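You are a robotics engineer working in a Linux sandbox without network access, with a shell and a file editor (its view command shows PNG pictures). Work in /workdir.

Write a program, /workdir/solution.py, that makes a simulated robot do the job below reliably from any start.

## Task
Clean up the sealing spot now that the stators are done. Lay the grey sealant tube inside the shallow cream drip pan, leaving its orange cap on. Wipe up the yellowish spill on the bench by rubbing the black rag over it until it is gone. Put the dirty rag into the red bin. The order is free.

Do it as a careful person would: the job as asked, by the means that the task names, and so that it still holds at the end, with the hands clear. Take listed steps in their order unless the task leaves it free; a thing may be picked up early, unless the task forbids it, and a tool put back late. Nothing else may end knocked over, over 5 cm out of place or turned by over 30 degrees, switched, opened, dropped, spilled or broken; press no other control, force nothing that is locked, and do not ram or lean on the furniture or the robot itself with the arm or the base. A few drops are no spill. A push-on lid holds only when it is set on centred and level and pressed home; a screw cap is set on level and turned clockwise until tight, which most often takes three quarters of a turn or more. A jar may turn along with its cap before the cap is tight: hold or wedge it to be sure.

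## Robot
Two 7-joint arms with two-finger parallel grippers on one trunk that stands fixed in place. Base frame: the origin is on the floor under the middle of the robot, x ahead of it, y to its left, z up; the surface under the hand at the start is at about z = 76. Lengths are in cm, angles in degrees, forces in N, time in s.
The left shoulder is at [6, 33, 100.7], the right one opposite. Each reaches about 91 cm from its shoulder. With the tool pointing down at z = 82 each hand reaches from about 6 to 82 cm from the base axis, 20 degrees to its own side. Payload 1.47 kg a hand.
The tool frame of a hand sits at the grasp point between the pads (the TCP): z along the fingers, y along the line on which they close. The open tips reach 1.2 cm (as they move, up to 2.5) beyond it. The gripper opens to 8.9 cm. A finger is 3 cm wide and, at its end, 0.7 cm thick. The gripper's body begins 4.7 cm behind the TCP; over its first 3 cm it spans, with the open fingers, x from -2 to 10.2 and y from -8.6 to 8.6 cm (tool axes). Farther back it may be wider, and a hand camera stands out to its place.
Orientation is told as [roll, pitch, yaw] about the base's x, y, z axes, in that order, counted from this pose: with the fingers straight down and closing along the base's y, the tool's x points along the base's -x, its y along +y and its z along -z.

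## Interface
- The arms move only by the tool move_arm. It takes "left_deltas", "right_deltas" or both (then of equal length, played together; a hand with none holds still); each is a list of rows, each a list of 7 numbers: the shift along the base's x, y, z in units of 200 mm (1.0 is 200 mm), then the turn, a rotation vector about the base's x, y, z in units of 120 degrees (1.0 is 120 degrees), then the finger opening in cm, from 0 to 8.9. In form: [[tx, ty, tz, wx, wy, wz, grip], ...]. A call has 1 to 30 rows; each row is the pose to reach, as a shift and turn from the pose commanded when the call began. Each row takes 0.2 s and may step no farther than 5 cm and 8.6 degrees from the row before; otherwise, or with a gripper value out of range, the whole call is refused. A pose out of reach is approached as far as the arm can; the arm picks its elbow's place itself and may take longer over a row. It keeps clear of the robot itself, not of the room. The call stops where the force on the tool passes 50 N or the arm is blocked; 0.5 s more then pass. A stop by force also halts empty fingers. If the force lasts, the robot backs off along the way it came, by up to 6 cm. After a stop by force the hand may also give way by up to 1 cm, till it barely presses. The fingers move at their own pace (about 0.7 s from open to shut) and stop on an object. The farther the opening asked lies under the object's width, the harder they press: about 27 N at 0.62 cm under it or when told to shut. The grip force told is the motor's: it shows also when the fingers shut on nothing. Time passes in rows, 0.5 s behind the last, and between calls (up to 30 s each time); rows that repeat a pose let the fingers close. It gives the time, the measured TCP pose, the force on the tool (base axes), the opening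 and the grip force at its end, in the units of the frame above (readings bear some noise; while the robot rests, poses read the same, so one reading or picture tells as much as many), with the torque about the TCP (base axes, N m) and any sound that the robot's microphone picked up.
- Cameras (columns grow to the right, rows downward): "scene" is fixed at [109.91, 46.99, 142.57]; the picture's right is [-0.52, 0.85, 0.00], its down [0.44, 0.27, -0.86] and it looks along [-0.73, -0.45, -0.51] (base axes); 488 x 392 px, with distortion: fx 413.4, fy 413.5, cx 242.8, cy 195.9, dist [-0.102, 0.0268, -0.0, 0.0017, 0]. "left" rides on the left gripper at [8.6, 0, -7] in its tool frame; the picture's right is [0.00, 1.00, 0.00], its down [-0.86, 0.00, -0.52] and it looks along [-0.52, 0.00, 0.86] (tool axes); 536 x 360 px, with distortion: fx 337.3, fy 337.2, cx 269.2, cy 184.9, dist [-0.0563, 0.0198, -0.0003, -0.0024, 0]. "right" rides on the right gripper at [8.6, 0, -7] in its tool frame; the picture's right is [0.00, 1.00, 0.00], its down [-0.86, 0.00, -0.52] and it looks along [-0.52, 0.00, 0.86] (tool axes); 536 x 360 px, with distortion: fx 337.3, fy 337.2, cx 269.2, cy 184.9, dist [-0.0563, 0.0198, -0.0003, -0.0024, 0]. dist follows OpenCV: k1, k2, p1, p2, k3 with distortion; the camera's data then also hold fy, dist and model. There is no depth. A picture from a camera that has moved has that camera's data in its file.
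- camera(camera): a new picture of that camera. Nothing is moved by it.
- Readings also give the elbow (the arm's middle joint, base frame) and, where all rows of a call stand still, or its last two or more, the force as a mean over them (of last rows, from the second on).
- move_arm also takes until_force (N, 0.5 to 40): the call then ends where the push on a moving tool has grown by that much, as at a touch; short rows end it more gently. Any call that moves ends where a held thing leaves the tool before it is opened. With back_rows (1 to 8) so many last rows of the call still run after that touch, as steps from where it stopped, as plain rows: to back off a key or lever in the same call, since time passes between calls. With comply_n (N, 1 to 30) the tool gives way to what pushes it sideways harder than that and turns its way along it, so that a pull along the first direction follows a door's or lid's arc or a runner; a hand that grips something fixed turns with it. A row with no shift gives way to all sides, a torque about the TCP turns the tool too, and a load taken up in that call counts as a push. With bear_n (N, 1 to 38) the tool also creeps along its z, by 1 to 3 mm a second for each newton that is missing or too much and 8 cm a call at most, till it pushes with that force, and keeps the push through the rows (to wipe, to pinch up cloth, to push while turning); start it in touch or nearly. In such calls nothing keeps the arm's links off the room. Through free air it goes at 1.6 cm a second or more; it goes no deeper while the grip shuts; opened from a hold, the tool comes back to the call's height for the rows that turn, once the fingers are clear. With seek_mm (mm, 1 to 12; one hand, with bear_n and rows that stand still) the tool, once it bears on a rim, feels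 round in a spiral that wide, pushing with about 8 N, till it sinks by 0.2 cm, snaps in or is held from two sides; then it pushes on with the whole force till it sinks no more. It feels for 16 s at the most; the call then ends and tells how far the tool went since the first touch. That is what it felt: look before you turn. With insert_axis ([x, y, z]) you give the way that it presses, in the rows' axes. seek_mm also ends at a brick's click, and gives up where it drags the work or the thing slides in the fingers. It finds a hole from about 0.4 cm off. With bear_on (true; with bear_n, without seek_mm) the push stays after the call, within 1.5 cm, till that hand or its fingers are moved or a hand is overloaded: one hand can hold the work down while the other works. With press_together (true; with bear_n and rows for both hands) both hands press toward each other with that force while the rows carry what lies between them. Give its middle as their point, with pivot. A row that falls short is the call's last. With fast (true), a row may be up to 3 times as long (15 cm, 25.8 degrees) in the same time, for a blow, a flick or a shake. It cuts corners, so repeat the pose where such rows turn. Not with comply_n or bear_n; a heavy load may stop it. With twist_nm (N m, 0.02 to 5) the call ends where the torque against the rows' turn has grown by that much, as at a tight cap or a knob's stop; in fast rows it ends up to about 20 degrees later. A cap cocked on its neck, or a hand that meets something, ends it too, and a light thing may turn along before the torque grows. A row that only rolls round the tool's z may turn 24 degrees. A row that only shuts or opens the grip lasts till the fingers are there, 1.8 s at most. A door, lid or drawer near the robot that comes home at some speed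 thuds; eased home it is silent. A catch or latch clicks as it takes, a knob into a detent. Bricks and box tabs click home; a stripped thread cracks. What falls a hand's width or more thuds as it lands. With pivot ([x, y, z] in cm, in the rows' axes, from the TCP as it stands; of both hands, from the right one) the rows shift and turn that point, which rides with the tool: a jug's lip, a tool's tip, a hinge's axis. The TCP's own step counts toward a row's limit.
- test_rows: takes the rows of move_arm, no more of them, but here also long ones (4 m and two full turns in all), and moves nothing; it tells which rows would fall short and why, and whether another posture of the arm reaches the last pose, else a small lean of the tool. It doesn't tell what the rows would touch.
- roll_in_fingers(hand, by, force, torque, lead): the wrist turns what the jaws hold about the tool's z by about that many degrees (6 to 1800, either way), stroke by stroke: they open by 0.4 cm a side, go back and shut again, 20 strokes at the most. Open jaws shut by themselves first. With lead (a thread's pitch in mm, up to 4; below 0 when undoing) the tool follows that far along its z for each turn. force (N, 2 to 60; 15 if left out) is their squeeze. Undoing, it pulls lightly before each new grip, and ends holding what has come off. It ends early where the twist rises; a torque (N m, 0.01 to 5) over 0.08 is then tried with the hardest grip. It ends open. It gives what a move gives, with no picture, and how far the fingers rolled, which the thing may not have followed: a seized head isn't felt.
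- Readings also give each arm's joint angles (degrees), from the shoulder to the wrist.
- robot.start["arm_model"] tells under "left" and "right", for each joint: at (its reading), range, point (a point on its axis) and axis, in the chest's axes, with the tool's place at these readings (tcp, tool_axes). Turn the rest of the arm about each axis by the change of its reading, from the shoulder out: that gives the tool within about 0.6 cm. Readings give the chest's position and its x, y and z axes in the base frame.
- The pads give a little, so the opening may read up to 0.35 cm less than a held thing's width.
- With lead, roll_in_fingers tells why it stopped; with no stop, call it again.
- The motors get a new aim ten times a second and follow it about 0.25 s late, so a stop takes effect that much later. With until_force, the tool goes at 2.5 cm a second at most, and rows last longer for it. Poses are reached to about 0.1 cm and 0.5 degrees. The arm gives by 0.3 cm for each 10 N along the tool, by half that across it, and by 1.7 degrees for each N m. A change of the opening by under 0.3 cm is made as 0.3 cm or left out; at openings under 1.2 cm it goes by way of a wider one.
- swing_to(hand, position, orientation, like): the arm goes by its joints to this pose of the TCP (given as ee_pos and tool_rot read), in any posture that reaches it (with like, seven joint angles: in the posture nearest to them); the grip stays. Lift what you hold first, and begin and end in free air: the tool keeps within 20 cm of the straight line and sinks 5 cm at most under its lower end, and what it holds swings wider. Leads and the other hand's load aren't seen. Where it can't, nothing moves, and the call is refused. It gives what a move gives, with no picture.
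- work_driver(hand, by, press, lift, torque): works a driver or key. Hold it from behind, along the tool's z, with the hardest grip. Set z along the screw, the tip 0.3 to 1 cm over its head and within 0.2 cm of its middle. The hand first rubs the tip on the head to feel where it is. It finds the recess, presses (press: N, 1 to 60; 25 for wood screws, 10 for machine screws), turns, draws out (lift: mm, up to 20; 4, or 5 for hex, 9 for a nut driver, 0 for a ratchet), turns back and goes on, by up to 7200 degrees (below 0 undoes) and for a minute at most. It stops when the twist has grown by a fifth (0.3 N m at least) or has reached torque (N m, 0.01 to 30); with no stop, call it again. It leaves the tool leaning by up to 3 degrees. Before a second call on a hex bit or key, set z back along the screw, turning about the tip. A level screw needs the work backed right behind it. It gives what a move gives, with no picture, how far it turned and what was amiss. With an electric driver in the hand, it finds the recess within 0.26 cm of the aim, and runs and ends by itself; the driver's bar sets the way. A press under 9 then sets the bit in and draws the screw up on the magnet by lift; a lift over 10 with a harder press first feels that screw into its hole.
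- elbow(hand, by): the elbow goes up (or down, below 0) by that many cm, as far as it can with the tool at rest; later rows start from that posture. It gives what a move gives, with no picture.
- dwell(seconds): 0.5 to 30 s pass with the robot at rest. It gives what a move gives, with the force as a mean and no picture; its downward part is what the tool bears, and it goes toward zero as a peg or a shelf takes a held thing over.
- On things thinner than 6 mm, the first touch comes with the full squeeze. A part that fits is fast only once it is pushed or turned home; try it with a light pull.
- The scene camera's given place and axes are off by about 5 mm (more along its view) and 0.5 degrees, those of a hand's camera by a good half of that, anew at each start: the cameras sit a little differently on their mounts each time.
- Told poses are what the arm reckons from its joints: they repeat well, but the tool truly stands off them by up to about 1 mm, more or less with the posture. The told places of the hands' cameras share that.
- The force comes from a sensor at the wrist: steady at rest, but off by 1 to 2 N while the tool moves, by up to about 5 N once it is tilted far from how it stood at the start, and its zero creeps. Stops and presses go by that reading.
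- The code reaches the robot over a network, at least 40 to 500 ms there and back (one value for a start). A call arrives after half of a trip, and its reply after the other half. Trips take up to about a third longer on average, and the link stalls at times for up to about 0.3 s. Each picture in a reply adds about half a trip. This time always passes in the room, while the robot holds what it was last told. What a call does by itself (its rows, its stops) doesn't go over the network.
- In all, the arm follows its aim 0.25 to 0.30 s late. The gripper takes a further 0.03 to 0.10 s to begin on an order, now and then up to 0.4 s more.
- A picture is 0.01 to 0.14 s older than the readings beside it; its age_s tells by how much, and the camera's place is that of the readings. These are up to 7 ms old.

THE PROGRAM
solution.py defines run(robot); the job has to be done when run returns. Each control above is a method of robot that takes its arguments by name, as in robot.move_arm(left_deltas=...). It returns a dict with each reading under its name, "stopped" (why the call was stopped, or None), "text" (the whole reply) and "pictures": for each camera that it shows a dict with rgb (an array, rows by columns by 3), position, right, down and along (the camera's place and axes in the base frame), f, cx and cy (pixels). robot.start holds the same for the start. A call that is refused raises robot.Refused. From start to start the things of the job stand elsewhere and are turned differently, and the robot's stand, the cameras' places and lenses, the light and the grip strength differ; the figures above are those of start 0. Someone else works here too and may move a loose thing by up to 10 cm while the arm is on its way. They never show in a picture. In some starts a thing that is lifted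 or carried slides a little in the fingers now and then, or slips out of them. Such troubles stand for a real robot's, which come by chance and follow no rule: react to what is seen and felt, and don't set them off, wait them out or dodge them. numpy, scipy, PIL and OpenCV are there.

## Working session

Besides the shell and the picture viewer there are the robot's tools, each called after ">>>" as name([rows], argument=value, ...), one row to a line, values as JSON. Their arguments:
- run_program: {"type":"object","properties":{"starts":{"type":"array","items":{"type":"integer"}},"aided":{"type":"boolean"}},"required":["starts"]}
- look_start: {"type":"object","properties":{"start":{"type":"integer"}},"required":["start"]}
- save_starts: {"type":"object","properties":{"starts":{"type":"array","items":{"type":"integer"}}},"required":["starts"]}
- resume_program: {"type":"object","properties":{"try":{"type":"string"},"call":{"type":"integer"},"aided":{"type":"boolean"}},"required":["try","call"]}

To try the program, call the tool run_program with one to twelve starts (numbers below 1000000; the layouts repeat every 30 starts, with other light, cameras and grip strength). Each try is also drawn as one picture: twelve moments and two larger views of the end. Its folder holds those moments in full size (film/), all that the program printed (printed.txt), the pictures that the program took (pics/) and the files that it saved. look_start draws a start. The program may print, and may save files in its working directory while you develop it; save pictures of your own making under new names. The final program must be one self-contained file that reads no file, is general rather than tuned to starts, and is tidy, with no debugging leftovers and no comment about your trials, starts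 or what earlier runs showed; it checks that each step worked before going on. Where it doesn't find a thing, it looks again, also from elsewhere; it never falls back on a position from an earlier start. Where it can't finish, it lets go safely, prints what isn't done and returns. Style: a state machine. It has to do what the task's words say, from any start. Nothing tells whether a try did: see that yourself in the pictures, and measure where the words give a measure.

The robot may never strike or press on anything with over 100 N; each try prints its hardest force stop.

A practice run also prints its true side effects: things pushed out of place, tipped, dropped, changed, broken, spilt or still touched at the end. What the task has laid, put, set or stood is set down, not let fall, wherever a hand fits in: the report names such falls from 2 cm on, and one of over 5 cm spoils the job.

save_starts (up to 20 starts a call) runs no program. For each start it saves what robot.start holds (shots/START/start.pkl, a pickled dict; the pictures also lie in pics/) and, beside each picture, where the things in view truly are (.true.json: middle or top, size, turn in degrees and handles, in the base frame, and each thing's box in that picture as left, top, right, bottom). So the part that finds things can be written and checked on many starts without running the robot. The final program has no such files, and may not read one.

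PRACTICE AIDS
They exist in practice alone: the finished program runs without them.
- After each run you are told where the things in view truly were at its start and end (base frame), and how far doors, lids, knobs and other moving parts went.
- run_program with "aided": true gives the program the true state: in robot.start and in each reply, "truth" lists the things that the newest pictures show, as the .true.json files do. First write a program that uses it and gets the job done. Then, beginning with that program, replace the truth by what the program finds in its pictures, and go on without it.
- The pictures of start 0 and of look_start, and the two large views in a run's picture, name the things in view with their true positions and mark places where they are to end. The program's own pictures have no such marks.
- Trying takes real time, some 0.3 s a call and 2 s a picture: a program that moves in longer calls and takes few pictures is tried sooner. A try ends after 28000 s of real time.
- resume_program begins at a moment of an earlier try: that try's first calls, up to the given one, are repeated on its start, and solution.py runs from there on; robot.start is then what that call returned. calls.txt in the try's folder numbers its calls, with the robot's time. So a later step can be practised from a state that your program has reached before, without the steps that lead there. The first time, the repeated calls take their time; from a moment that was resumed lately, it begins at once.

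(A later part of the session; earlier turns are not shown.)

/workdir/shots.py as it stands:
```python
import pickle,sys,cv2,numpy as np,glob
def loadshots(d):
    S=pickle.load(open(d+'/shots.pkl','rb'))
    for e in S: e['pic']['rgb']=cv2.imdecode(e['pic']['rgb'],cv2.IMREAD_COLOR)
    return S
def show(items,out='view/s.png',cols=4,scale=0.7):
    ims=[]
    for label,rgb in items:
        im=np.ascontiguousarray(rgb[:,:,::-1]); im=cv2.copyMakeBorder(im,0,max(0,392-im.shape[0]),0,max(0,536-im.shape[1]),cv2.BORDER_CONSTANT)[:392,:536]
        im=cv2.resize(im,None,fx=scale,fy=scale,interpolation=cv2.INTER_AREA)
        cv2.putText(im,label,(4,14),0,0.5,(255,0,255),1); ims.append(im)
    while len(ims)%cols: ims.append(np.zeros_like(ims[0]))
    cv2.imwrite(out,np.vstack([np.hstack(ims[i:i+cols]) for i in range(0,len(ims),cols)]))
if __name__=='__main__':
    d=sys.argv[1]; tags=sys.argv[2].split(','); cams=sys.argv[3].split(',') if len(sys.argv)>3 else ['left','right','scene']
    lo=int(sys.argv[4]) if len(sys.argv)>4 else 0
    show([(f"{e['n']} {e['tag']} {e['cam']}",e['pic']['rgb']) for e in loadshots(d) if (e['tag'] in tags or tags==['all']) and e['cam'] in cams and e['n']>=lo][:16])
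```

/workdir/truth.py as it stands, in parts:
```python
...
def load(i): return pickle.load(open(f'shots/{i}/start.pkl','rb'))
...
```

View /workdir/view/a.png

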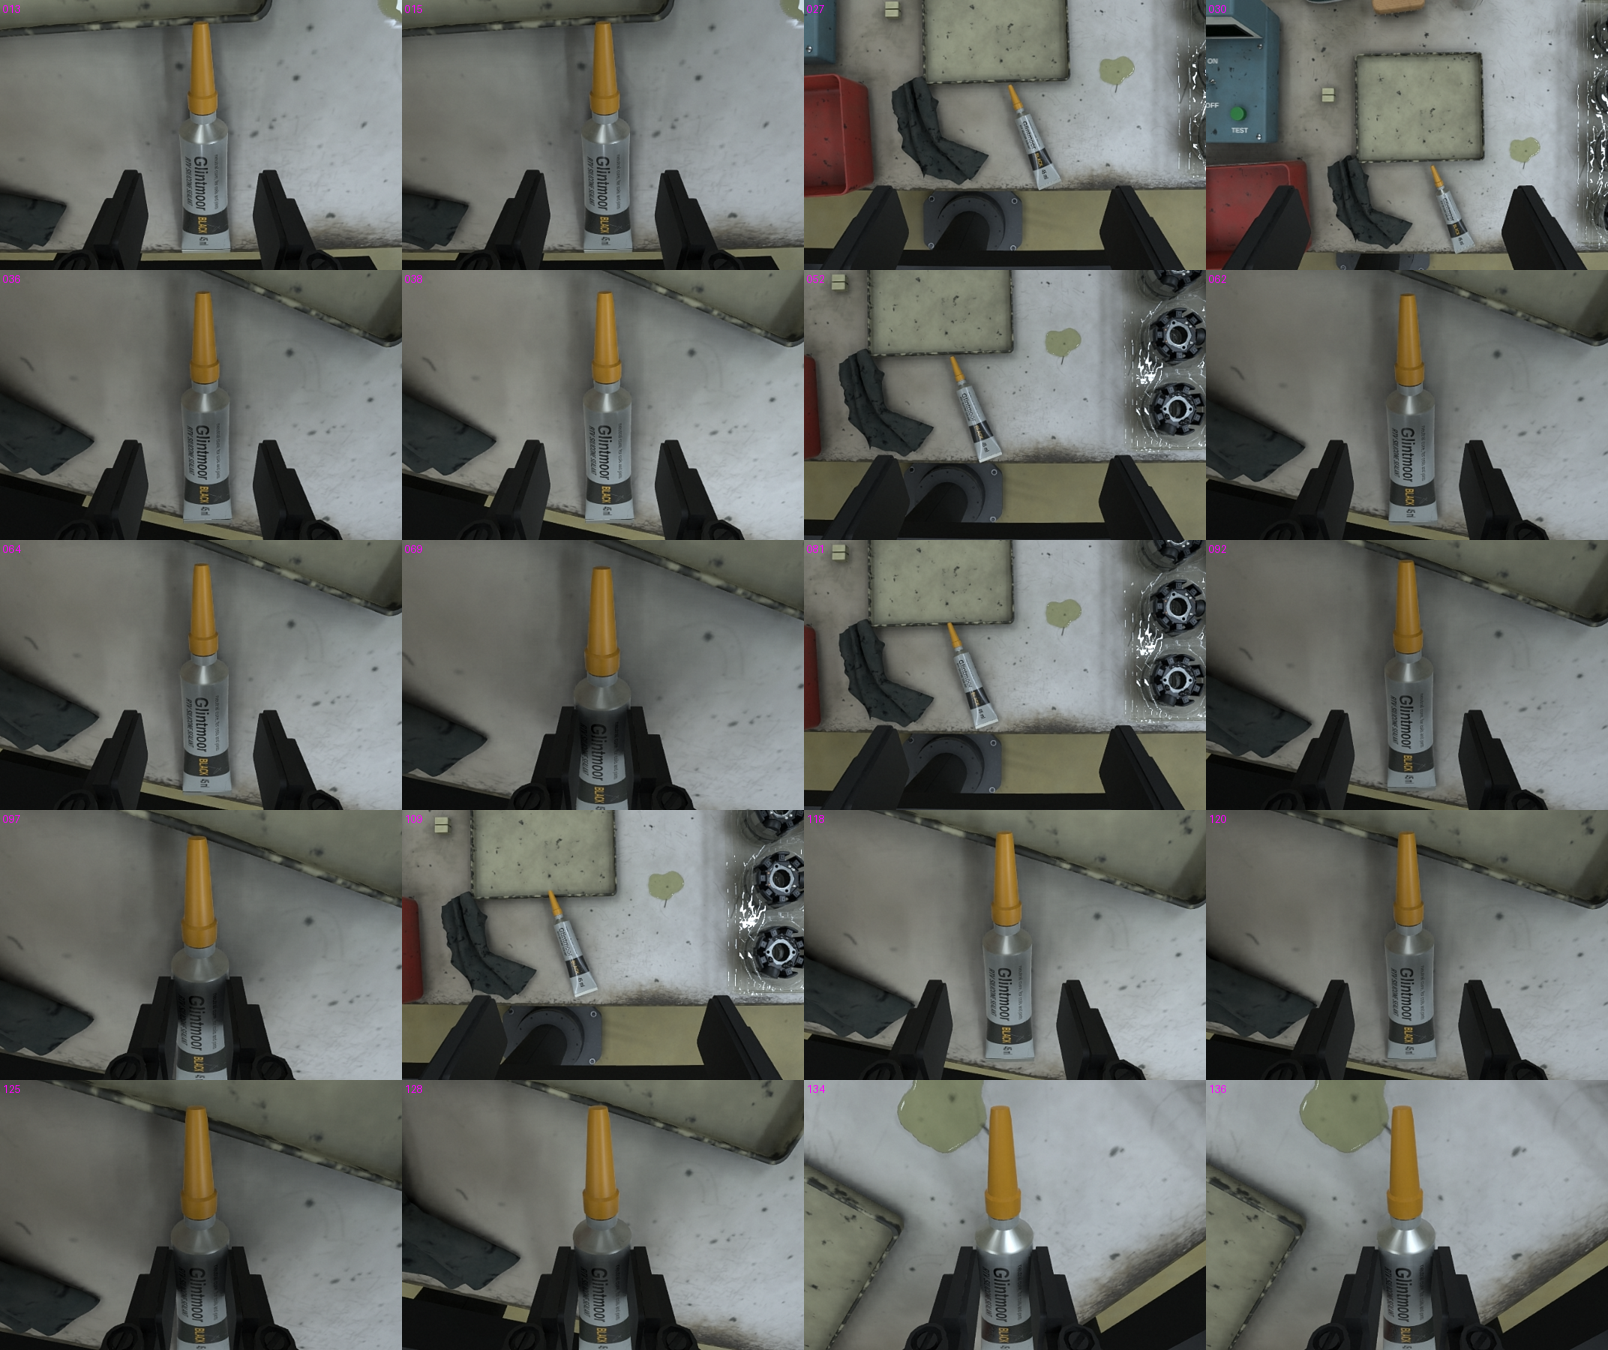

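```bash
cd /workdir && sed -n 560,620p src/d_job.py; cat src/b_vision.py
```

```text
        if moved:
            self.pan = seen
        return moved

    def see_bin(self):
        """Where the bin stands now, and what the hands' cameras show of it."""
        views = [self.rig.look(hand) for hand in SIDE]
        seen = find_bin(views, self.bin) or find_bin([self.rig.look("scene")], self.bin)
        if seen is None and self.load is None:
            seen = self.search("the bin", lambda view: find_bin([view]), self.bin, 40.0)
            views = [self.last_view]
        if seen is None:
            raise Trouble("can't see the bin")
        return seen, views

    def follow_bin(self):
        """Looks at the bin again. Tells whether it has been moved."""
        seen, _ = self.see_bin()
        moved = not seen.agrees(self.bin, 1.8, 10.0)
        if moved:
            self.bin = seen
        return moved

    def rag_at_bin(self):
        """Looks at the bin and tells how the rag lies to it."""
        self.bin, views = self.see_bin()
        views.sort(key=lambda view: distance(view.origin[:2], self.bin.xy))
        sights = [sight for sight in (find_rag_at_bin(view, self.bin) for view in views) if sight[0]]
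        if not sights:
            return Lying.ELSEWHERE
        rag, hangs_over = sights[0]
        if not hangs_over:
            return Lying.IN_BIN
        self.rag = rag
        return Lying.ON_RIM


def run(robot):
    Job(robot).run()
# ---------------------------------------------------------------------------------------------- pictures

def bench_white(rgb):
    """The colour of the bench, taken from the brighter of the greyish pixels."""
    pixels = cv2.resize(rgb, None, fx=0.25, fy=0.25, interpolation=cv2.INTER_AREA).reshape(-1, 3).astype(float)
    low, high = pixels.min(axis=1), pixels.max(axis=1)
    greyish = (high < 250) & (low > 0.68 * high)
    if greyish.sum() < 200:
        greyish[:] = True
    pixels, low = pixels[greyish], low[greyish]
    return np.median(pixels[low >= np.percentile(low, 55)], axis=0)


class Colours:
    """Colour classes over the arrays light, warm and green, which are all relative to the bench."""

    def is_dark(self):
        return (self.light < 0.5) & (np.abs(self.warm + 0.05) < 0.35) & (self.green > -0.14)

    def is_red(self):
        return (self.green < -0.17) & (self.warm > 0.3)

    def is_orange(self):
        return (self.warm > 0.6) & (self.green > 0.06) & (self.light > 0.55)

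    def is_greyish(self):
        return (self.light > 0.58) & (np.abs(self.warm - 0.03) < 0.24) & (np.abs(self.green) < 0.11)

    def creaminess(self):
        """0 on the bench under warm and cool light alike, about 1 in the pan and 2 on the spill."""
        return (self.green - 0.22 * self.warm) / 0.035


class View(Colours):
    """One picture with its camera. `clear` is False where the robot itself is in the way."""

    def __init__(self, picture, white, blockers=()):
        self.picture = picture
        self.origin = np.array(picture["position"], float)
        self.axes = np.array([picture["right"], picture["down"], picture["along"]], float)
        rgb = cv2.GaussianBlur(picture["rgb"].astype(np.float32), (0, 0), 0.8)
        red, green, blue = np.moveaxis(np.log((rgb + 4) / (white + 4)).astype(np.float32), 2, 0)
        self.light = np.exp(np.maximum(np.maximum(red, green), blue))
        self.warm = red - blue
        self.green = green - (red + blue) / 2
        clear = np.ones(red.shape, np.uint8)
        for points in blockers:
            points = points[(points - self.origin) @ self.axes[2] > 2.0]
            if len(points) > 2:
                pixels = np.clip(self.project(points), -3000, 3000).astype(np.int32)
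                cv2.fillConvexPoly(clear, cv2.convexHull(pixels), 0)
        self.clear = clear > 0

    def project(self, points):
        """The pixels (column, row) of base-frame points."""
        local = (np.asarray(points, float) - self.origin) @ self.axes.T
        depth = np.maximum(local[..., 2], 1e-3)
        x, y = local[..., 0] / depth, local[..., 1] / depth
        k1, k2, p1, p2, k3 = self.picture.get("dist", np.zeros(5))
        r2 = np.minimum(x * x + y * y, 1.5)
        gain = 1 + k1 * r2 + k2 * r2 ** 2 + k3 * r2 ** 3
        u = x * gain + 2 * p1 * x * y + p2 * (r2 + 2 * x * x)
        v = y * gain + p1 * (r2 + 2 * y * y) + 2 * p2 * x * y
        focal = self.picture["f"], self.picture.get("fy", self.picture["f"])
        return np.stack([focal[0] * u + self.picture["cx"], focal[1] * v + self.picture["cy"]], axis=-1)

    def ground(self, column, row, z):
        """Roughly where a pixel's ray meets the level z."""
        ray = np.array([(column - self.picture["cx"]) / self.picture["f"],
                        (row - self.picture["cy"]) / self.picture["f"], 1.0]) @ self.axes
        return (self.origin + ray * (z - self.origin[2]) / min(ray[2], -0.1))[:2]

    def middle(self):
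        return self.ground(self.picture["cx"], self.picture["cy"], BENCH_Z)


class Plan(Colours):
    """A square part of a view, redrawn from straight above on the level z. Columns run along x, rows along y."""

    def __init__(self, view, z, centre, half, cell):
        self.cell = cell
        steps = np.arange(-round(half / cell), round(half / cell) + 1) * cell
        self.xy = np.stack(np.meshgrid(centre[0] + steps, centre[1] + steps), axis=-1)
        pixels = view.project(np.dstack([self.xy, np.full(self.xy.shape[:2], z)]))
        pixels = np.clip(pixels, -100, 5000).astype(np.float32)
        self.light, self.warm, self.green = (
            cv2.remap(layer, pixels, None, cv2.INTER_LINEAR, borderMode=cv2.BORDER_REPLICATE)
            for layer in (view.light, view.warm, view.green))
        self.clear = cv2.remap(view.clear.astype(np.uint8), pixels, None, cv2.INTER_NEAREST) > 0

    def disc(self, radius):
        size = 2 * max(1, round(radius / self.cell)) + 1
        return cv2.getStructuringElement(cv2.MORPH_ELLIPSE, (size, size))

    def area(self, mask):
        return np.count_nonzero(mask) * self.cell ** 2

    def grow(self, mask, radius):
        """The mask grown by the radius, or shrunk if that is below 0."""
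        change = cv2.dilate if radius > 0 else cv2.erode
        return change(mask.astype(np.uint8), self.disc(abs(radius))) > 0

    def blobs(self, mask, least, most):
        """The connected parts of the mask whose area lies in the range."""
        count, labels, stats, _ = cv2.connectedComponentsWithStats(mask.astype(np.uint8))
        areas = stats[:, cv2.CC_STAT_AREA] * self.cell ** 2
        return [labels == k for k in range(1, count) if least <= areas[k] <= most]

    def ring(self, mask, inner, outer):
        away = cv2.distanceTransform((~mask).astype(np.uint8), cv2.DIST_L2, 5) * self.cell
        return (away > inner) & (away <= outer)

    def patch(self, mask):
        points = self.xy[mask]
        _, vectors = np.linalg.eigh(np.cov(points.T))
        depths = cv2.distanceTransform(mask.astype(np.uint8), cv2.DIST_L2, 5)[mask] * self.cell
        return Patch(points.mean(axis=0), fold(bearing(vectors[:, 1])), points, depths, self.area(mask))

    def sample(self, layer, points):
        """A layer's values at the points; NaN where the plan doesn't show them."""
        cells = np.round((points - self.xy[0, 0]) / self.cell).astype(int)
        kept = np.clip(cells, 0, len(self.xy) - 1)
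        shown = (cells == kept).all(axis=-1) & self.clear[kept[..., 1], kept[..., 0]]
        return np.where(shown, layer[kept[..., 1], kept[..., 0]], np.nan)


def share(mask, within):
    """The part of `within` that the mask covers."""
    return np.count_nonzero(mask & within) / max(1, np.count_nonzero(within))


# ---------------------------------------------------------------------------------------------- finding things

def find_tube(view, near=None):
    """The tube, by its tapered orange cap and the black band behind it. Its yaw points toward the cap.

    With `near`, the cap alone is enough if it is still at that place.
    """
    plan = Plan(view, BENCH_Z + 1.9, view.middle(), min(42.0, view.origin[2] - BENCH_Z + 6), 0.15)
    best, best_contrast = None, 0.25
    for blob in plan.blobs(plan.is_orange() & plan.clear, 1.3, 9.0):
        cap = plan.patch(blob)
        along, across = cap.local(cap.points).T
        taper = np.sign((along.min() + along.max()) / 2 - along).mean()
        if not (2.8 < np.ptp(along) < 5.5 and 0.85 < np.ptp(across) < 0.45 * np.ptp(along) and abs(taper) > 0.05):
            continue
        yaw = cap.yaw if taper > 0 else cap.yaw + 180.0
        tube = Place(cap.xy - TUBE_CAP_AT * unit(yaw), yaw)
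        contrast = 1.0 if near and tube.agrees(near, 2.0, 12.0) else band_contrast(plan, tube)
        if contrast > best_contrast:
            best, best_contrast = tube, contrast
    return best and aim_at_band(plan, best)


def band_contrast(plan, tube):
    """How much darker the band's place is than the barrel before it and the ground on either side."""
    def light(along, across, percentile):
        values = plan.sample(plan.light, tube.point(*np.meshgrid(along, across)))
        return np.nanpercentile(values, percentile) if np.isfinite(values).mean() > 0.4 else np.nan

    band_along = TUBE_BAND_AT + np.linspace(-1.1, 1.1, 7)
    band = light(band_along, np.linspace(-1.3, 1.3, 11), 40)
    barrel = light(np.linspace(-0.5, 3.0, 9), np.linspace(-0.9, 0.9, 7), 70)
    beside = light(2 * band_along - TUBE_BAND_AT, [-3.0, -2.5, 2.5, 3.0], 90)
    contrast = 1 - band / np.minimum(barrel, 1.2 * beside)
    return contrast if np.isfinite(contrast) else 0.0


def shows_band(view, tube):
    """Whether the tube's band is where it should be, for close views that don't show the cap."""
    return band_contrast(Plan(view, BENCH_Z + 1.9, tube.xy, 10.0, 0.15), tube) > 0.33


def cap_frame(view):
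    """The edges of the box round the cap in a hand's view of the tube it holds, in focal lengths. NaN if hidden."""
    _, _, stats, _ = cv2.connectedComponentsWithStats(view.is_orange().astype(np.uint8))
    left, top, width, height, area = max(stats[1:], key=lambda blob: blob[cv2.CC_STAT_AREA], default=np.zeros(5))
    focal = view.picture["f"]
    return np.array([left, top, left + width, top + height]) / focal if area > 0.01 * focal ** 2 else np.full(4, np.nan)


def aim_at_band(plan, tube):
    """Turns the tube about its cap until its axis runs through the middle of the band."""
    near_band = (Place(tube.point(TUBE_BAND_AT), tube.yaw).outside(plan.xy, (4.0, 4.4)) < 0) & plan.clear
    if not near_band.any():
        return tube
    level = np.percentile(plan.light[near_band], [10, 85]).mean()
    marked = near_band & ((plan.light < level) | (plan.warm > 0.5))
    marked = plan.grow(plan.grow(marked, 0.5), -0.5)
    if plan.area(marked) < 3.0:
        return tube
    cap = tube.point(TUBE_CAP_AT)
    yaw = bearing(cap - plan.xy[marked].mean(axis=0))
    return Place(cap - TUBE_CAP_AT * unit(yaw), yaw) if abs(fold(yaw - tube.yaw)) < 5.0 else tube


def find_pan(view, near=None):
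    """The pan, by a rectangle of dark rim round a cream floor. With `near`, a part of it in view is enough."""
    z = BENCH_Z + PAN_HEIGHT - 0.2
    if near is None:
        rough, _ = match_pan(Plan(view, z, view.middle(), 45.0, 0.5), np.arange(0, 180, 4.0))
    else:
        rough, _ = match_pan(Plan(view, z, near.xy, 28.0, 0.5), near.yaw + np.arange(-24, 25, 4.0))
    plan = Plan(view, z, rough.xy, 18.0, 0.25)
    pan, ridge = match_pan(plan, rough.yaw + np.arange(-3, 4, 1.0))
    edge = pan.outside(plan.xy, PAN_SIZE)
    rim, floor = np.abs(edge + 0.25) < 0.3, (edge < -1) & plan.clear & (plan.light > 0.55)
    if share(plan.clear, rim) < (0.7 if near is None else 0.25) or not floor.any():
        return None
    if ridge[rim & plan.clear].mean() - ridge[floor].mean() < 0.45:
        return None
    if near is None and np.median(plan.creaminess()[floor]) < 0.45:
        return None
    return Place(pan.xy, fold(pan.yaw))


def match_pan(plan, yaws):
    """The place that fits the pan best, and the picture of thin dark lines that it was fitted to."""
    lines = cv2.morphologyEx(np.log(plan.light), cv2.MORPH_BLACKHAT, plan.disc(1.0))
    ridge = (np.clip(lines / 0.35, 0, 1) * plan.clear).astype(np.float32)
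    cream = (np.clip(plan.creaminess(), -0.5, 1.2) * (plan.light > 0.55) * plan.clear).astype(np.float32)
    steps = np.arange(-round(18 / plan.cell), round(18 / plan.cell) + 1) * plan.cell
    offsets = np.stack(np.meshgrid(steps, steps), axis=-1)
    best, best_score = None, -np.inf
    for yaw in yaws:
        edge = Place(np.zeros(2), yaw).outside(offsets, PAN_SIZE)
        rim, floor, around = (
            (weights / weights.sum()).astype(np.float32)
            for weights in (np.exp(-((edge + 0.25) / (1.2 * plan.cell)) ** 2), edge < -1, (edge > 0.8) & (edge < 2.5)))
        score = (cv2.filter2D(ridge, -1, rim - 0.7 * floor, borderType=cv2.BORDER_CONSTANT)
                 + 0.4 * cv2.filter2D(cream, -1, floor - around, borderType=cv2.BORDER_CONSTANT))
        if score.max() > best_score:
            best_score = score.max()
            best = Place(plan.xy[np.unravel_index(score.argmax(), score.shape)], yaw)
    return best, ridge


def find_rag(view, near=None):
    """The rag: a broad, evenly dark patch with the bench, the pan or the bin all round it."""
    plan = Plan(view, BENCH_Z + 1.2, view.middle(), 42.0, 0.25)
    dark = plan.grow(plan.grow(plan.is_dark() & plan.clear, -0.5), 0.5)
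    ground = (plan.is_greyish() & (plan.light > 0.65)) | plan.is_red()
    best, best_score = None, 0.0
    for blob in plan.blobs(dark, 25.0, 380.0):
        patch, ring = plan.patch(blob), plan.ring(blob, 0.6, 2.0)
        holes = 1 - share(blob, plan.grow(plan.grow(blob, 1.5), -1.5))
        framed = share(ground, ring & plan.clear)
        if patch.depths.max() < 1.8 or holes > 0.12 or framed < 0.55 or share(plan.clear, ring) < 0.5:
            continue
        if np.median(plan.creaminess()[blob]) < -0.3 or share_on_foot(view, patch.points) > 0.9:
            continue
        score = framed * min(patch.area, 100.0) / (1 + (0 if near is None else distance(patch.xy, near) / 20))
        if score > best_score:
            best, best_score = patch, score
    return best


def share_on_foot(view, points):
    """The part of these bench points that lies in line with the robot's own foot and column, which are dark too."""
    x, y = (view.origin[:2] + (points - view.origin[:2]) * view.origin[2] / (view.origin[2] - BENCH_Z)).T
    return np.mean((x < FOOT_RADIUS) & (np.abs(y) < FOOT_RADIUS))


def dark_share(view, points, z):
    """The part of the visible points on the level z that is as dark as the rag."""
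    plan = Plan(view, z, points.mean(axis=0), 16.0, 0.25)
    dark = plan.sample(plan.is_dark().astype(float), points)
    return float(np.nanmean(dark)) if np.isfinite(dark).any() else 0.0


def find_rag_at_bin(view, bin_place):
    """The rag as seen through the bin's mouth, on the level of the rim, and whether it hangs over the rim."""
    plan = Plan(view, BENCH_Z + BIN_HEIGHT, bin_place.xy, 22.0, 0.2)
    edge = bin_place.outside(plan.xy, BIN_SIZE)
    dark = plan.grow(plan.grow(plan.is_dark() & plan.clear & (edge < 4.0), -0.4), 0.4)
    blobs = [blob for blob in plan.blobs(dark, 8.0, 500.0) if plan.area(blob & (edge < -1.5)) > 1.0]
    if not blobs:
        return None, False
    rag = np.any(blobs, axis=0)
    overhang = rag & (edge > 0.8)
    on_bench = plan.ring(rag, 0.0, 0.5) & plan.is_greyish() & plan.clear & (edge > -1.0)
    return plan.patch(rag), plan.area(overhang | on_bench) > 1.2


def find_bin(views, near=None):
    """The bin: the place at which its outline covers the red of all the views best."""
    evidence = [bin_evidence(view) for view in views]
    evidence = [item for item in evidence if item is not None]
    if not evidence:
        return None
    if near is None:
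        guesses = [Place(centre, yaw) for _, _, centre in evidence for yaw in (0.0, 60.0, 120.0)]
    else:
        guesses = [near] + [Place(centre, near.yaw) for _, _, centre in evidence]

    def cover(place):
        return sum(float(weights[bin_outline(view, place)].sum()) for view, weights, _ in evidence)

    best = max((climb(cover, guess) for guess in guesses), key=cover)
    all_red = sum(float(weights[weights > 0].sum()) for _, weights, _ in evidence)
    return Place(best.xy, fold(best.yaw, 90.0)) if cover(best) > 0.6 * all_red else None


def bin_evidence(view):
    """Half-size weights, above 0 on the bin's red and below 0 where something else is plain to see."""
    red = (view.is_red() & view.clear)[::2, ::2]
    count, labels, stats, centres = cv2.connectedComponentsWithStats(red.astype(np.uint8))
    if count < 2:
        return None
    areas = stats[1:, cv2.CC_STAT_AREA]
    centre = view.ground(*(2 * centres[1 + areas.argmax()]), BENCH_Z + BIN_HEIGHT / 2)
    pixel_area = (2 * distance(at(centre, BENCH_Z + BIN_HEIGHT), view.origin) / view.picture["f"]) ** 2
    if areas.max() * pixel_area < 30.0:
        return None
    red = np.isin(labels, 1 + np.flatnonzero(areas > 0.15 * areas.max()))
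    other = (view.clear & ~view.is_dark() & ~view.is_red())[::2, ::2]
    return view, (red - 0.5 * other) * pixel_area, centre


def bin_outline(view, place):
    """The half-size mask that the bin would fill at this place."""
    signs = np.array([[1, 1], [1, -1], [-1, -1], [-1, 1]])
    corners = []
    for size, z in ((BIN_SIZE, BENCH_Z + BIN_HEIGHT), (BIN_FOOT, BENCH_Z)):
        local = np.concatenate([signs * (size / 2 - cut) for cut in ([0.0, 1.0], [1.0, 0.0])])
        corners += [at(xy, z) for xy in place.point(local[:, 0], local[:, 1])]
    pixels = np.clip(view.project(corners) / 2, -2000, 2000)
    mask = np.zeros(view.clear[::2, ::2].shape, np.uint8)
    cv2.fillConvexPoly(mask, cv2.convexHull(np.round(pixels * 8).astype(np.int32)), 1, shift=3)
    return mask > 0


def climb(score, place):
    """Shifts and turns the place, in ever smaller steps, for as long as that raises the score."""
    best = score(place)
    for step in (3.0, 1.5, 0.7, 0.3, 0.15):
        for _ in range(12):
            moves = [Place(place.xy + step * unit(angle), place.yaw) for angle in (0, 90, 180, 270)]
            moves += [Place(place.xy, place.yaw + turn * step) for turn in (-5, 5)]
            scores = [score(move) for move in moves]
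            if max(scores) <= best:
                break
            best, place = max(scores), moves[int(np.argmax(scores))]
    return place


def is_yellowish(plan, bench, least):
    """Where the plan is yellower than the cells marked as `bench`."""
    green = cv2.GaussianBlur(plan.green, (0, 0), 0.15 / plan.cell) - np.median(plan.green[bench])
    warm = cv2.GaussianBlur(plan.warm, (0, 0), 0.15 / plan.cell) - np.median(plan.warm[bench])
    return (green > least) & (green - 0.22 * warm > 0.5 * least) & (warm > least) & (plan.light > 0.6) & plan.clear


def find_spill(view, pan):
    """The spill: the largest yellowish patch with bare bench round it, together with the drops beside it."""
    plan = Plan(view, BENCH_Z, view.middle(), min(42.0, view.origin[2] - BENCH_Z), 0.2)
    off_pan = pan.outside(plan.xy, PAN_SIZE) > 1.0 if pan else np.ones_like(plan.clear)
    bench = plan.is_greyish() & (plan.creaminess() < 0.7) & plan.clear & off_pan
    if not bench.any():
        return None
    yellowish = is_yellowish(plan, bench, 0.075) & off_pan & (plan.warm < 0.45) & (plan.creaminess() > 1.2)
    blobs = [blob for blob in plan.blobs(plan.grow(plan.grow(yellowish, 0.4), -0.4), 0.5, 150.0)
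             if is_flat_on_bench(plan, blob, bench)]
    if not blobs:
        return None
    largest = max(blobs, key=np.count_nonzero)
    if plan.area(largest) < 6.0:
        return None
    nearby = plan.ring(largest, -1.0, 4.0)
    return plan.patch(np.any([blob for blob in blobs if (blob & nearby).any()], axis=0))


def is_flat_on_bench(plan, blob, bench):
    """Whether the blob has bench round it and no dark edge or groove, as a solid thing would have."""
    whole = plan.grow(blob, 0.4)
    shaded = plan.light < 0.62 * np.median(plan.light[blob])
    return share(bench, plan.ring(blob, 0.6, 2.0)) > 0.6 and share(shaded, whole) < 0.05


class SpillWatch:
    """Remembers the bench round the spill as it was, and tells from later views what is left on it."""
    HALF, CELL = 15.0, 0.15

    def __init__(self, view, spill, pan):
        self.centre = spill.xy
        plan = self.plan(view)
        cells = np.round((spill.points - plan.xy[0, 0]) / self.CELL).astype(int).clip(0, len(plan.xy) - 1)
        wet = np.zeros_like(plan.clear)
        wet[cells[:, 1], cells[:, 0]] = True
        self.wet = plan.grow(wet, 0.5)
        around = plan.ring(self.wet, 0.5, 3.0) & plan.clear
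        bare = plan.clear & (plan.light > 0.62 * np.median(plan.light[around])) & ~is_yellowish(plan, around, 0.035)
        if pan:
            bare &= pan.outside(plan.xy, PAN_SIZE) > 1.5
        self.bare = plan.grow(plan.grow(bare | plan.grow(self.wet, 0.6), 0.5), -0.5)
        self.zone = plan.grow(self.bare, -0.6) & plan.ring(self.wet, -1.0, 5.0)
        self.xy = plan.xy
        self.stroke = max((0, 30, -30, 60, -60, 90), key=lambda yaw: round(self.room(yaw), 2))

    def plan(self, view):
        return Plan(view, BENCH_Z, self.centre, self.HALF, self.CELL)

    def room(self, yaw):
        """The part of the ground swept by strokes in this direction that is bare bench."""
        return share(self.bare, Place(self.centre, yaw).outside(self.xy, (26.0, 13.0)) < 0)

    def inspect(self, views):
        """The part of the zone that the views show, and the points in it that are still yellowish."""
        seen, left = np.zeros_like(self.zone), np.zeros_like(self.zone)
        for view in views:
            plan = self.plan(view)
            lit = plan.grow(plan.grow(plan.clear & (plan.light > 0.6), 0.5), -1.1) & plan.clear & self.zone
            if share(lit, self.zone) > 0.1:
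                seen |= lit
                for blob in plan.blobs(is_yellowish(plan, lit, 0.04) & lit, 0.2, np.inf):
                    left |= blob
        return min(share(seen, self.wet & self.zone), share(seen, self.zone) + 0.15), self.xy[left]
```

```bash
cd /workdir && python3 - <<'E'
from PIL import Image, ImageDraw
names="000 008 012 031 035 057 061 085 089 113 117 129 133 135 139 142".split()
W,H=400,321
im=Image.new('RGB',(W*4,H*4))
for i,n in enumerate(names):
    p=Image.open(f'runs/024_start2019/pics/{n}_scene.png').convert('RGB').resize((W,H))
    ImageDraw.Draw(p).text((3,3),n,fill=(255,0,255))
    im.paste(p,(i%4*W,i//4*H))
im.save('view/a.png')
E
ls; cat build.sh
```

```text
bincheck.py
build.sh
clean.py
final_v4.py
final_v5.py
footcheck.py
fuzz.py
geo.py
lib_explore.py
mkscen.py
montage.py
offline.py
pancheck.py
pics
rep2003.py
runs
sheet.py
shots
shots.py
solution.py
spillpics.py
spillsheet.py
src
src_v1
src_v2
src_v3
src_v4
src_v5
start0
stats.py
t1.py
t2.py
t3.py
t4.py
t5.py
t6.py
t7.py
t8.py
truth.py
tvis.py
view
vis.py
vis_old.py
#!/bin/bash
cd /workdir
cat src/a_head.py src/b_vision.py src/c_robot.py src/d_job.py > clean.py
cp clean.py vis.py
if [ "$1" = final ]; then cp clean.py solution.py; else cat clean.py src/e_debug.py $2 > solution.py; fi
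python3 -c "import ast;ast.parse(open('solution.py').read())" && python3 -m pyflakes clean.py 2>/dev/null; awk 'length>120{print FILENAME": "FNR" too long"}' clean.py; wc -l clean.py
```

View /workdir/view/a.png

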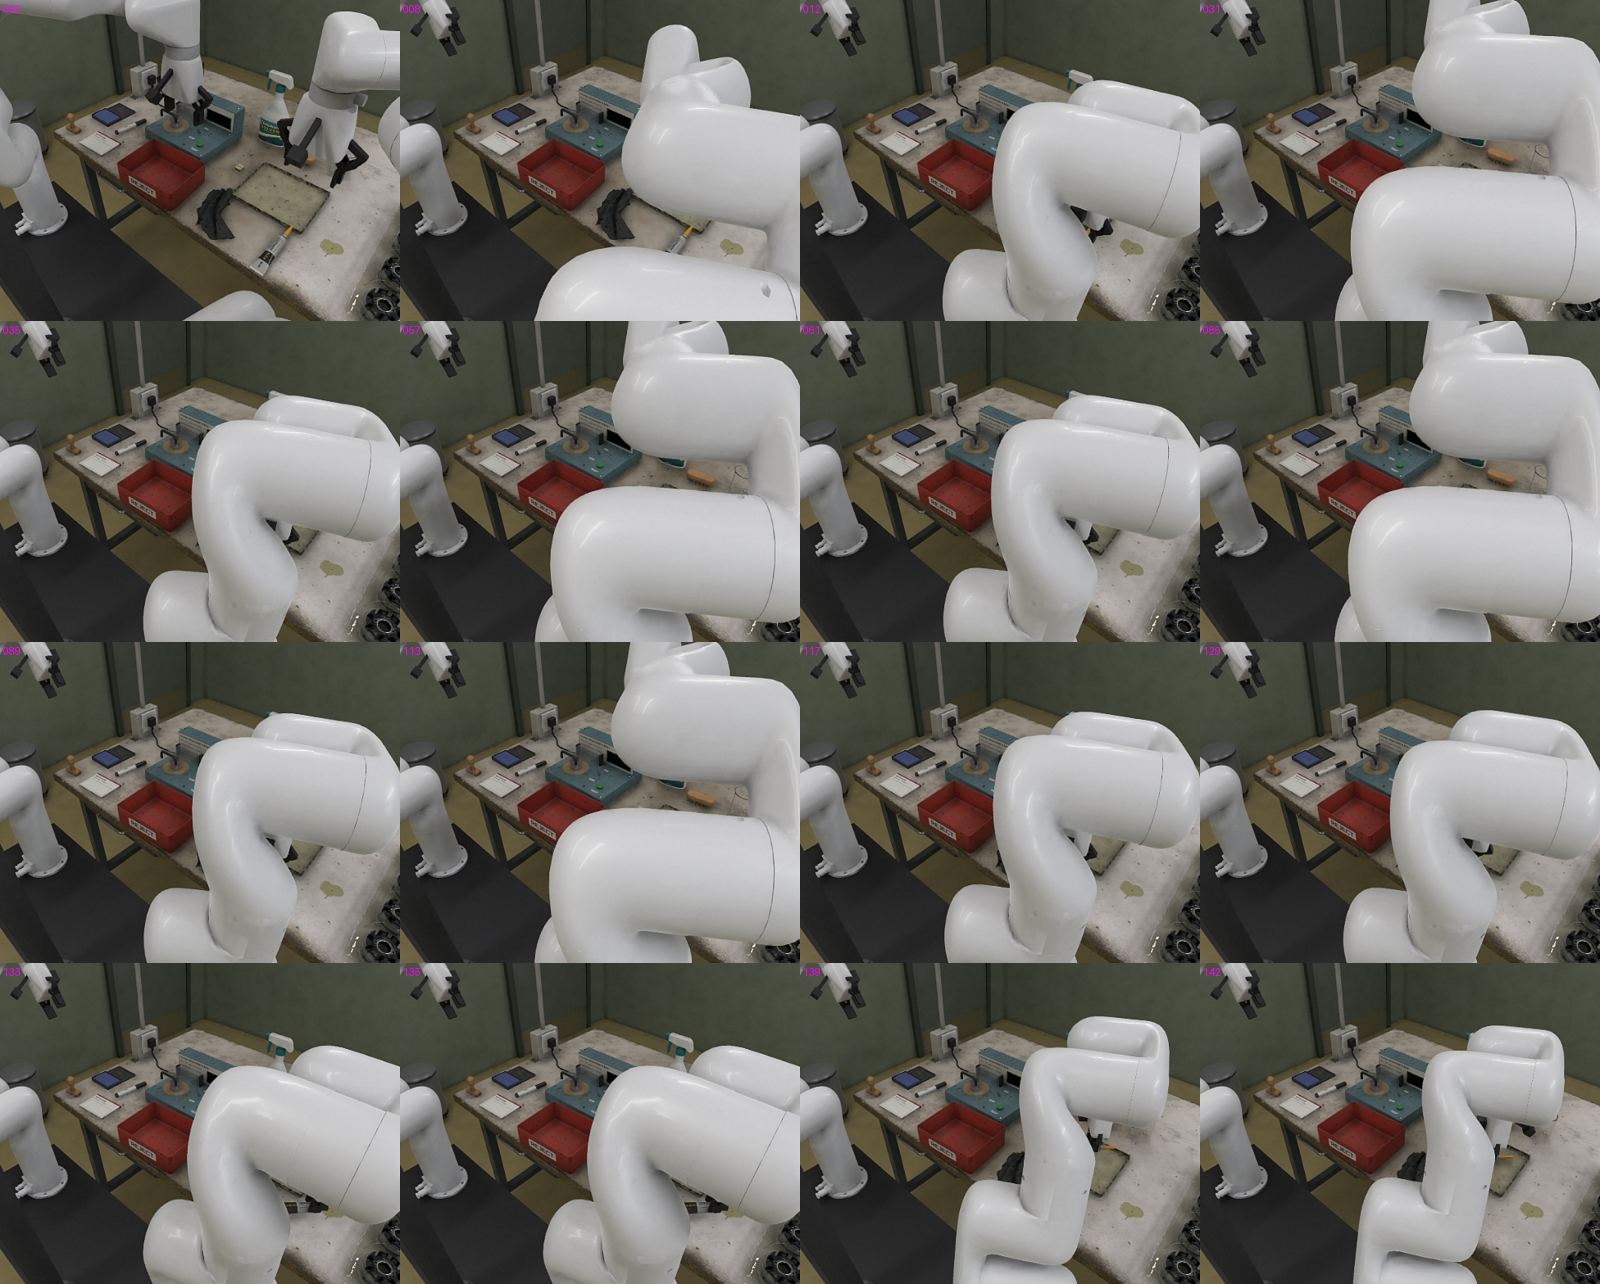

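```bash
cd /workdir && cat rep2003.py pancheck.py; cat src/e_debug.py; cat runs/024_start2019/pics/012_scene.json; nproc
```

```text
from offline import *
import json,sys
D='runs/021_start2003/pics/'
def pic(n):
    j=json.load(open(D+n+'.json')); j['rgb']=cv2.imread(D+n+'.png')[:,:,::-1].copy(); return j
S=loadshots('runs/022_start2003'); ref={e['n']:e for e in S}
white={e['cam']:e['white'] for e in S}
lay=[e for e in S if e['tag']=='lay_tube']
print([(e['n'],e['cam'],np.round(e['read']['right_ee_pos'],1),np.round(e['pic']['position'],1)) for e in lay])
pan=Place(np.array([62.7,-14.0]),-89.0); out=[]
for n,rd in (('023_scene',0),('024_right',0),('027_scene',-1),('028_scene',-1),('055_scene',-1),('058_scene',-1),('059_right',-1),('060_scene',-1),('061_right',-1),('064_scene',-1),('065_scene',-1),('068_scene',-1)):
    cam=n[4:]; p=pic(n); e=dict(pic=p,white=white[cam],cam=cam,read=[x for x in lay if x['read']['right_ee_pos'][2]>81][rd]['read'])
    v=view_of(e); a=find_pan(v,pan); print(n,a,np.round(p['position'],1))
    im=p['rgb'].copy(); im[~v.clear]=(im[~v.clear]*[1,0.6,0.6]).astype(np.uint8)
    sg=np.array([[1,1],[1,-1],[-1,-1],[-1,1]])*PAN_SIZE/2
    if a: cv2.polylines(im,[v.project(np.c_[a.point(sg[:,0],sg[:,1]),np.full(4,77.4)]).astype(np.int32)],True,(0,255,0),1)
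    out.append((n,im))
show(out[:8],cols=4,scale=0.62)
from offline import *
import vis, vis_old, re, collections
def vo(mod,e):
    r=mod.Rig.__new__(mod.Rig); r.reading=e['read']
    return mod.View(e['pic'],e['white'],[p for h in SIDE for p in r.outline(h,whole=h!=e['cam'])])
C=collections.Counter()
for d in sorted(glob.glob('runs/01[1-7]*')+glob.glob('runs/022*')):
    try: S=loadshots(d); L=open(d+'/log.txt').read()
    except Exception: continue
    m=re.findall(r'APPROACH_TUBE.*pan \(([-\d.]+),([-\d.]+),([-\d]+)\)',L) or re.findall(r'pan \(([-\d.]+),([-\d.]+),([-\d]+)\)',L)
    b=Place(np.array([float(m[0][0]),float(m[0][1])]),float(m[0][2]))
    for e in [e for e in S if e['cam']=='scene' and e['tag'] in('approach_tube','lay_tube','wipe')][:5]:
        r=[]
        for mod in (vis_old,vis):
            a=mod.find_pan(vo(mod,e),b); r.append('none' if a is None else 'ok' if a.agrees(b,2.2,8) else f'off{distance(a.xy,b.xy):.1f}')
        C[tuple(x[:3] for x in r)]+=1
        if r!=['ok','ok']: print(d,e['n'],e['tag'],r)
print(C)

# ---- development only
import builtins, pickle, time as _time
_LOG = open('log.txt', 'w')
def _log(*a): builtins.print(*a, file=_LOG, flush=True)
def _f(p): return None if p is None else f"({p.xy[0]:.1f},{p.xy[1]:.1f},{p.yaw:.0f})"
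_SHOTS = []
class _Spy:
    def __init__(s, r): s._r = r; s.start = r.start; s.Refused = r.Refused; s.n = 0
    def __getattr__(s, k):
        f = getattr(s._r, k)
        def g(**kw):
            s.n += 1
            try: o = f(**kw)
            except Exception as e: _log('   ', s.n, k, 'EXC', e); raise
            if k == 'test_rows': _log('   ', s.n, k, o['text'][:150].replace('\n', ' '))
            elif k != 'camera':
                h = kw.get('hand') or ('left' if 'left_deltas' in kw else 'right')
                extra = [l[:260] for l in o['text'].split('\n') if l and not l.startswith(('left', 'right', 'chest', 'time_s')) and 'as much as was' not in l]
                _log('   ', s.n, k, h[0], len(kw.get(h + '_deltas', [])), {a: b for a, b in kw.items() if a in ('until_force', 'bear_n')} or '', 't', o['time_s'], [round(a, 1) for a in o[h + '_ee_pos']], [round(a) for a in o[h + '_tool_rot']], 'F', o[h + '_contact_force'], 'w', o[h + '_opening'], o[h + '_finger_force'], 'j', [round(a) for a in o[h + '_joint angles']], 'TOUCH' if o['stopped'] else '', extra or '')
            return o
        return g
def _wrap(name):
    f = getattr(Job, name)
    def g(s):
        _log(name.upper(), 'tube', _f(s.tube), 'pan', _f(s.pan), 'rag', _f(s.rag), 'bin', _f(s.bin), 'spill', _f(s.spill), 'pinch', _f(s.pinch), 'res', None if s.residue is None else len(s.residue), 'clean', s.clean_checks)
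        s.rig.tag = name
        try: return f(s)
        except Exception as e: _log('  TROUBLE', repr(e)); raise
    setattr(Job, name, g)
for _s in State:
    if _s not in (State.END, State.CHOOSE): _wrap(_s.name.lower())
_look = Rig.look
def _look2(s, c):
    v = _look(s, c)
    _SHOTS.append(dict(tag=s.tag, cam=c, n=s.robot.n, pic=v.picture, white=s.white[c], read={k: x for k, x in s.reading.items() if k not in ('pictures', 'truth', 'text')}))
    return v
Rig.look = _look2
_cf = cap_frame
def cap_frame(v):
    r = _cf(v); _log('    capframe', np.round(r, 3)); return r
def run(robot):
    job = Job(_Spy(robot))
    try: job.run()
    finally:
        builtins.print('visits', {k.name: v for k, v in job.visits.items() if v > 1 and k is not State.CHOOSE}, 't', job.rig.reading['time_s'])
        for e in _SHOTS: e['pic'] = {**e['pic'], 'rgb': cv2.imencode('.png', e['pic']['rgb'])[1]}
        pickle.dump(_SHOTS, open('shots.pkl', 'wb'))
{"position": [-14.11, -42.36, 148.63], "right": [0.6538, -0.7566, 0.0], "down": [-0.478, -0.4131, -0.7752], "along": [0.5865, 0.5069, -0.6317], "f": 413.6, "cx": 242.8, "cy": 195.9, "fy": 413.6, "dist": [-0.102, 0.0268, -0.0, 0.0017, 0], "model": "radial", "age_s": 0.03}2
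```

```bash
cd /workdir && ./build.sh dev && cat offline.py && python3 - <<'E'
import glob,json,re
seen={}
for d in sorted(glob.glob('runs/02[14]_*'))+sorted(glob.glob('runs/015_*')):
    n=int(re.findall(r'start(\d+)',d)[0])
    j=json.load(open(d+'/pics/000_scene.json'))
    print(n,n%30,[round(v) for v in j['position']])
E
```

```text
1330 clean.py
import glob,pickle,cv2,numpy as np
import vis
from vis import *
from shots import loadshots,show
class FakeRig(Rig):
    def __init__(s,read): s.reading=read
def view_of(e):
    r=FakeRig(e['read'])
    return View(e['pic'],e['white'],[p for h in SIDE for p in r.outline(h,whole=h!=e['cam'])])
2000 20 [97, -15, 165]
2001 21 [107, 35, 155]
2002 22 [89, -33, 165]
2003 23 [-13, -47, 140]
2004 24 [121, -1, 139]
2005 25 [100, 31, 163]
2006 26 [92, -40, 159]
2007 27 [98, 9, 165]
2008 28 [94, 23, 167]
2009 29 [91, 1, 167]
2010 0 [116, 25, 145]
2011 1 [74, -60, 150]
2012 2 [111, -41, 139]
2013 3 [86, -78, 177]
2014 4 [115, 17, 146]
2015 5 [101, 19, 161]
2016 6 [122, 26, 144]
2017 7 [107, 39, 144]
2018 8 [119, 35, 187]
2019 9 [-14, -42, 149]
2020 10 [115, 10, 142]
2021 11 [79, 36, 163]
2022 12 [58, 70, 158]
2023 13 [140, 21, 181]
1009 19 [72, 58, 163]
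1013 23 [114, 25, 145]
1019 29 [78, -62, 145]
1020 0 [96, 29, 166]
1022 2 [113, 26, 155]
1024 4 [54, 71, 148]
1025 5 [107, -5, 155]
1026 6 [122, 29, 142]
1027 7 [104, 28, 154]
1028 8 [110, 42, 139]
1030 10 [110, 31, 144]
1031 11 [94, -22, 161]
```

>>> run_program(starts=[2019])

```text
start 2019: the program ran to its end; ended at 167 s after 111 calls; force stops 0; side effects: none; picture: runs/025_start2019/film.png
truly, at the start (base frame, cm): sealant tube middle [39.3, -23.0, 77.2], turned 0.0 degrees; drip pan middle [57.7, -14.0, 76.8], turned -89.0 degrees; rag middle [40.0, -3.1, 76.9], its own corners [[32.1, -2.0, 76.1], [33.3, -11.1, 76.6], [48.6, -2.2, 77.0], [46.6, 3.3, 76.0]], 59% lying open; reject bin middle [38.7, 17.6, 79.7], turned 94.0 degrees; nozzle cap middle [46.1, -23.0, 77.8], turned 0.0 degrees; test button middle [56.0, 17.0, 81.4], slid to -0.0 (shut 0.0, open 0.4); tester power switch middle [60.8, 22.0, 82.2], turned to -0.0 degrees (shut 0.0, open 50.0); sealed stator middle [39.0, -50.2, 80.2], turned 157.0 degrees; grooved block middle [60.0, 3.0, 76.5], turned -90.0 degrees; tester lid middle [59.2, 31.5, 84.7], turned to -0.0 degrees (shut 0.0, open 95.0); bare stator middle [50.0, -50.4, 80.2], turned -90.0 degrees; bare stator middle [38.8, -50.6, 77.4], turned -109.0 degrees; contact pad middle [59.5, 31.5, 83.7], slid to -0.0 (shut 0.0, open 0.3); bare stator middle [49.8, -50.6, 77.4], turned -58.0 degrees; insulation tester middle [63.0, 26.0, 82.7], turned -90.0 degrees; solvent spray trigger middle [80.0, 7.1, 98.5], turned to -0.0 degrees (shut 0.0, open 20.0)
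truly, at the end (base frame, cm): sealant tube middle [57.9, -13.9, 77.5], turned -52.0 degrees; drip pan middle [57.7, -14.0, 76.8], turned -89.0 degrees; rag middle [40.3, 17.8, 77.8], its own corners [[36.7, 17.0, 76.7], [36.8, 12.9, 76.4], [44.7, 17.5, 76.5], [42.5, 23.3, 76.4]], 28% lying open; reject bin middle [38.7, 17.6, 79.7], turned 94.0 degrees; nozzle cap middle [62.1, -19.4, 78.1], turned -52.0 degrees; rubber stamp middle [36.0, 64.0, 79.9], turned -86.0 degrees; solvent spray trigger middle [80.0, 7.1, 98.5], turned to -0.0 degrees (shut 0.0, open 20.0); grooved block middle [60.0, 3.0, 76.5], turned -90.0 degrees; pad of batch slips middle [37.5, 49.0, 76.4], turned -86.0 degrees; ink pad middle [53.5, 61.5, 76.8], turned -90.0 degrees; parts brush middle [77.0, -10.0, 77.7], turned -82.0 degrees; solvent spray middle [80.5, 3.5, 89.5], turned -82.0 degrees; wash beaker middle [80.0, -23.0, 80.7], turned -90.0 degrees; marker pen middle [52.0, 48.5, 76.9], turned -8.0 degrees; test button middle [56.0, 17.0, 81.4], slid to -0.0 (shut 0.0, open 0.4)
truly, parts that move: test button slides from 0 (shut) to 4 (open) mm: -0 at the start, -0 to -0 on the way, -0 at the end; tester power switch turns from 0 (shut) to 50 (open) degrees: -0 at the start, -0 to -0 on the way, -0 at the end; tester lid turns from 0 (shut) to 95 (open) degrees: -0 at the start, -0 to -0 on the way, -0 at the end; contact pad slides from 0 (shut) to 3 (open) mm: -0 at the start, -0 to -0 on the way, -0 at the end; solvent spray trigger turns from 0 (shut) to 20 (open) degrees: -0 at the start, -0 to -0 on the way, -0 at the end; tool drawer slides from 0 (shut) to 300 (open) mm: 0 at the start, 0 to 0 on the way, 0 at the end
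Done: laying the tube in the drip pan
Done: wiping up the spill
Done: putting the rag into the red bin
visits {'SEEK_TUBE': 2, 'SEEK_RAG': 2, 'WIPE': 3, 'CHECK_SPILL': 3} t 166.1
```

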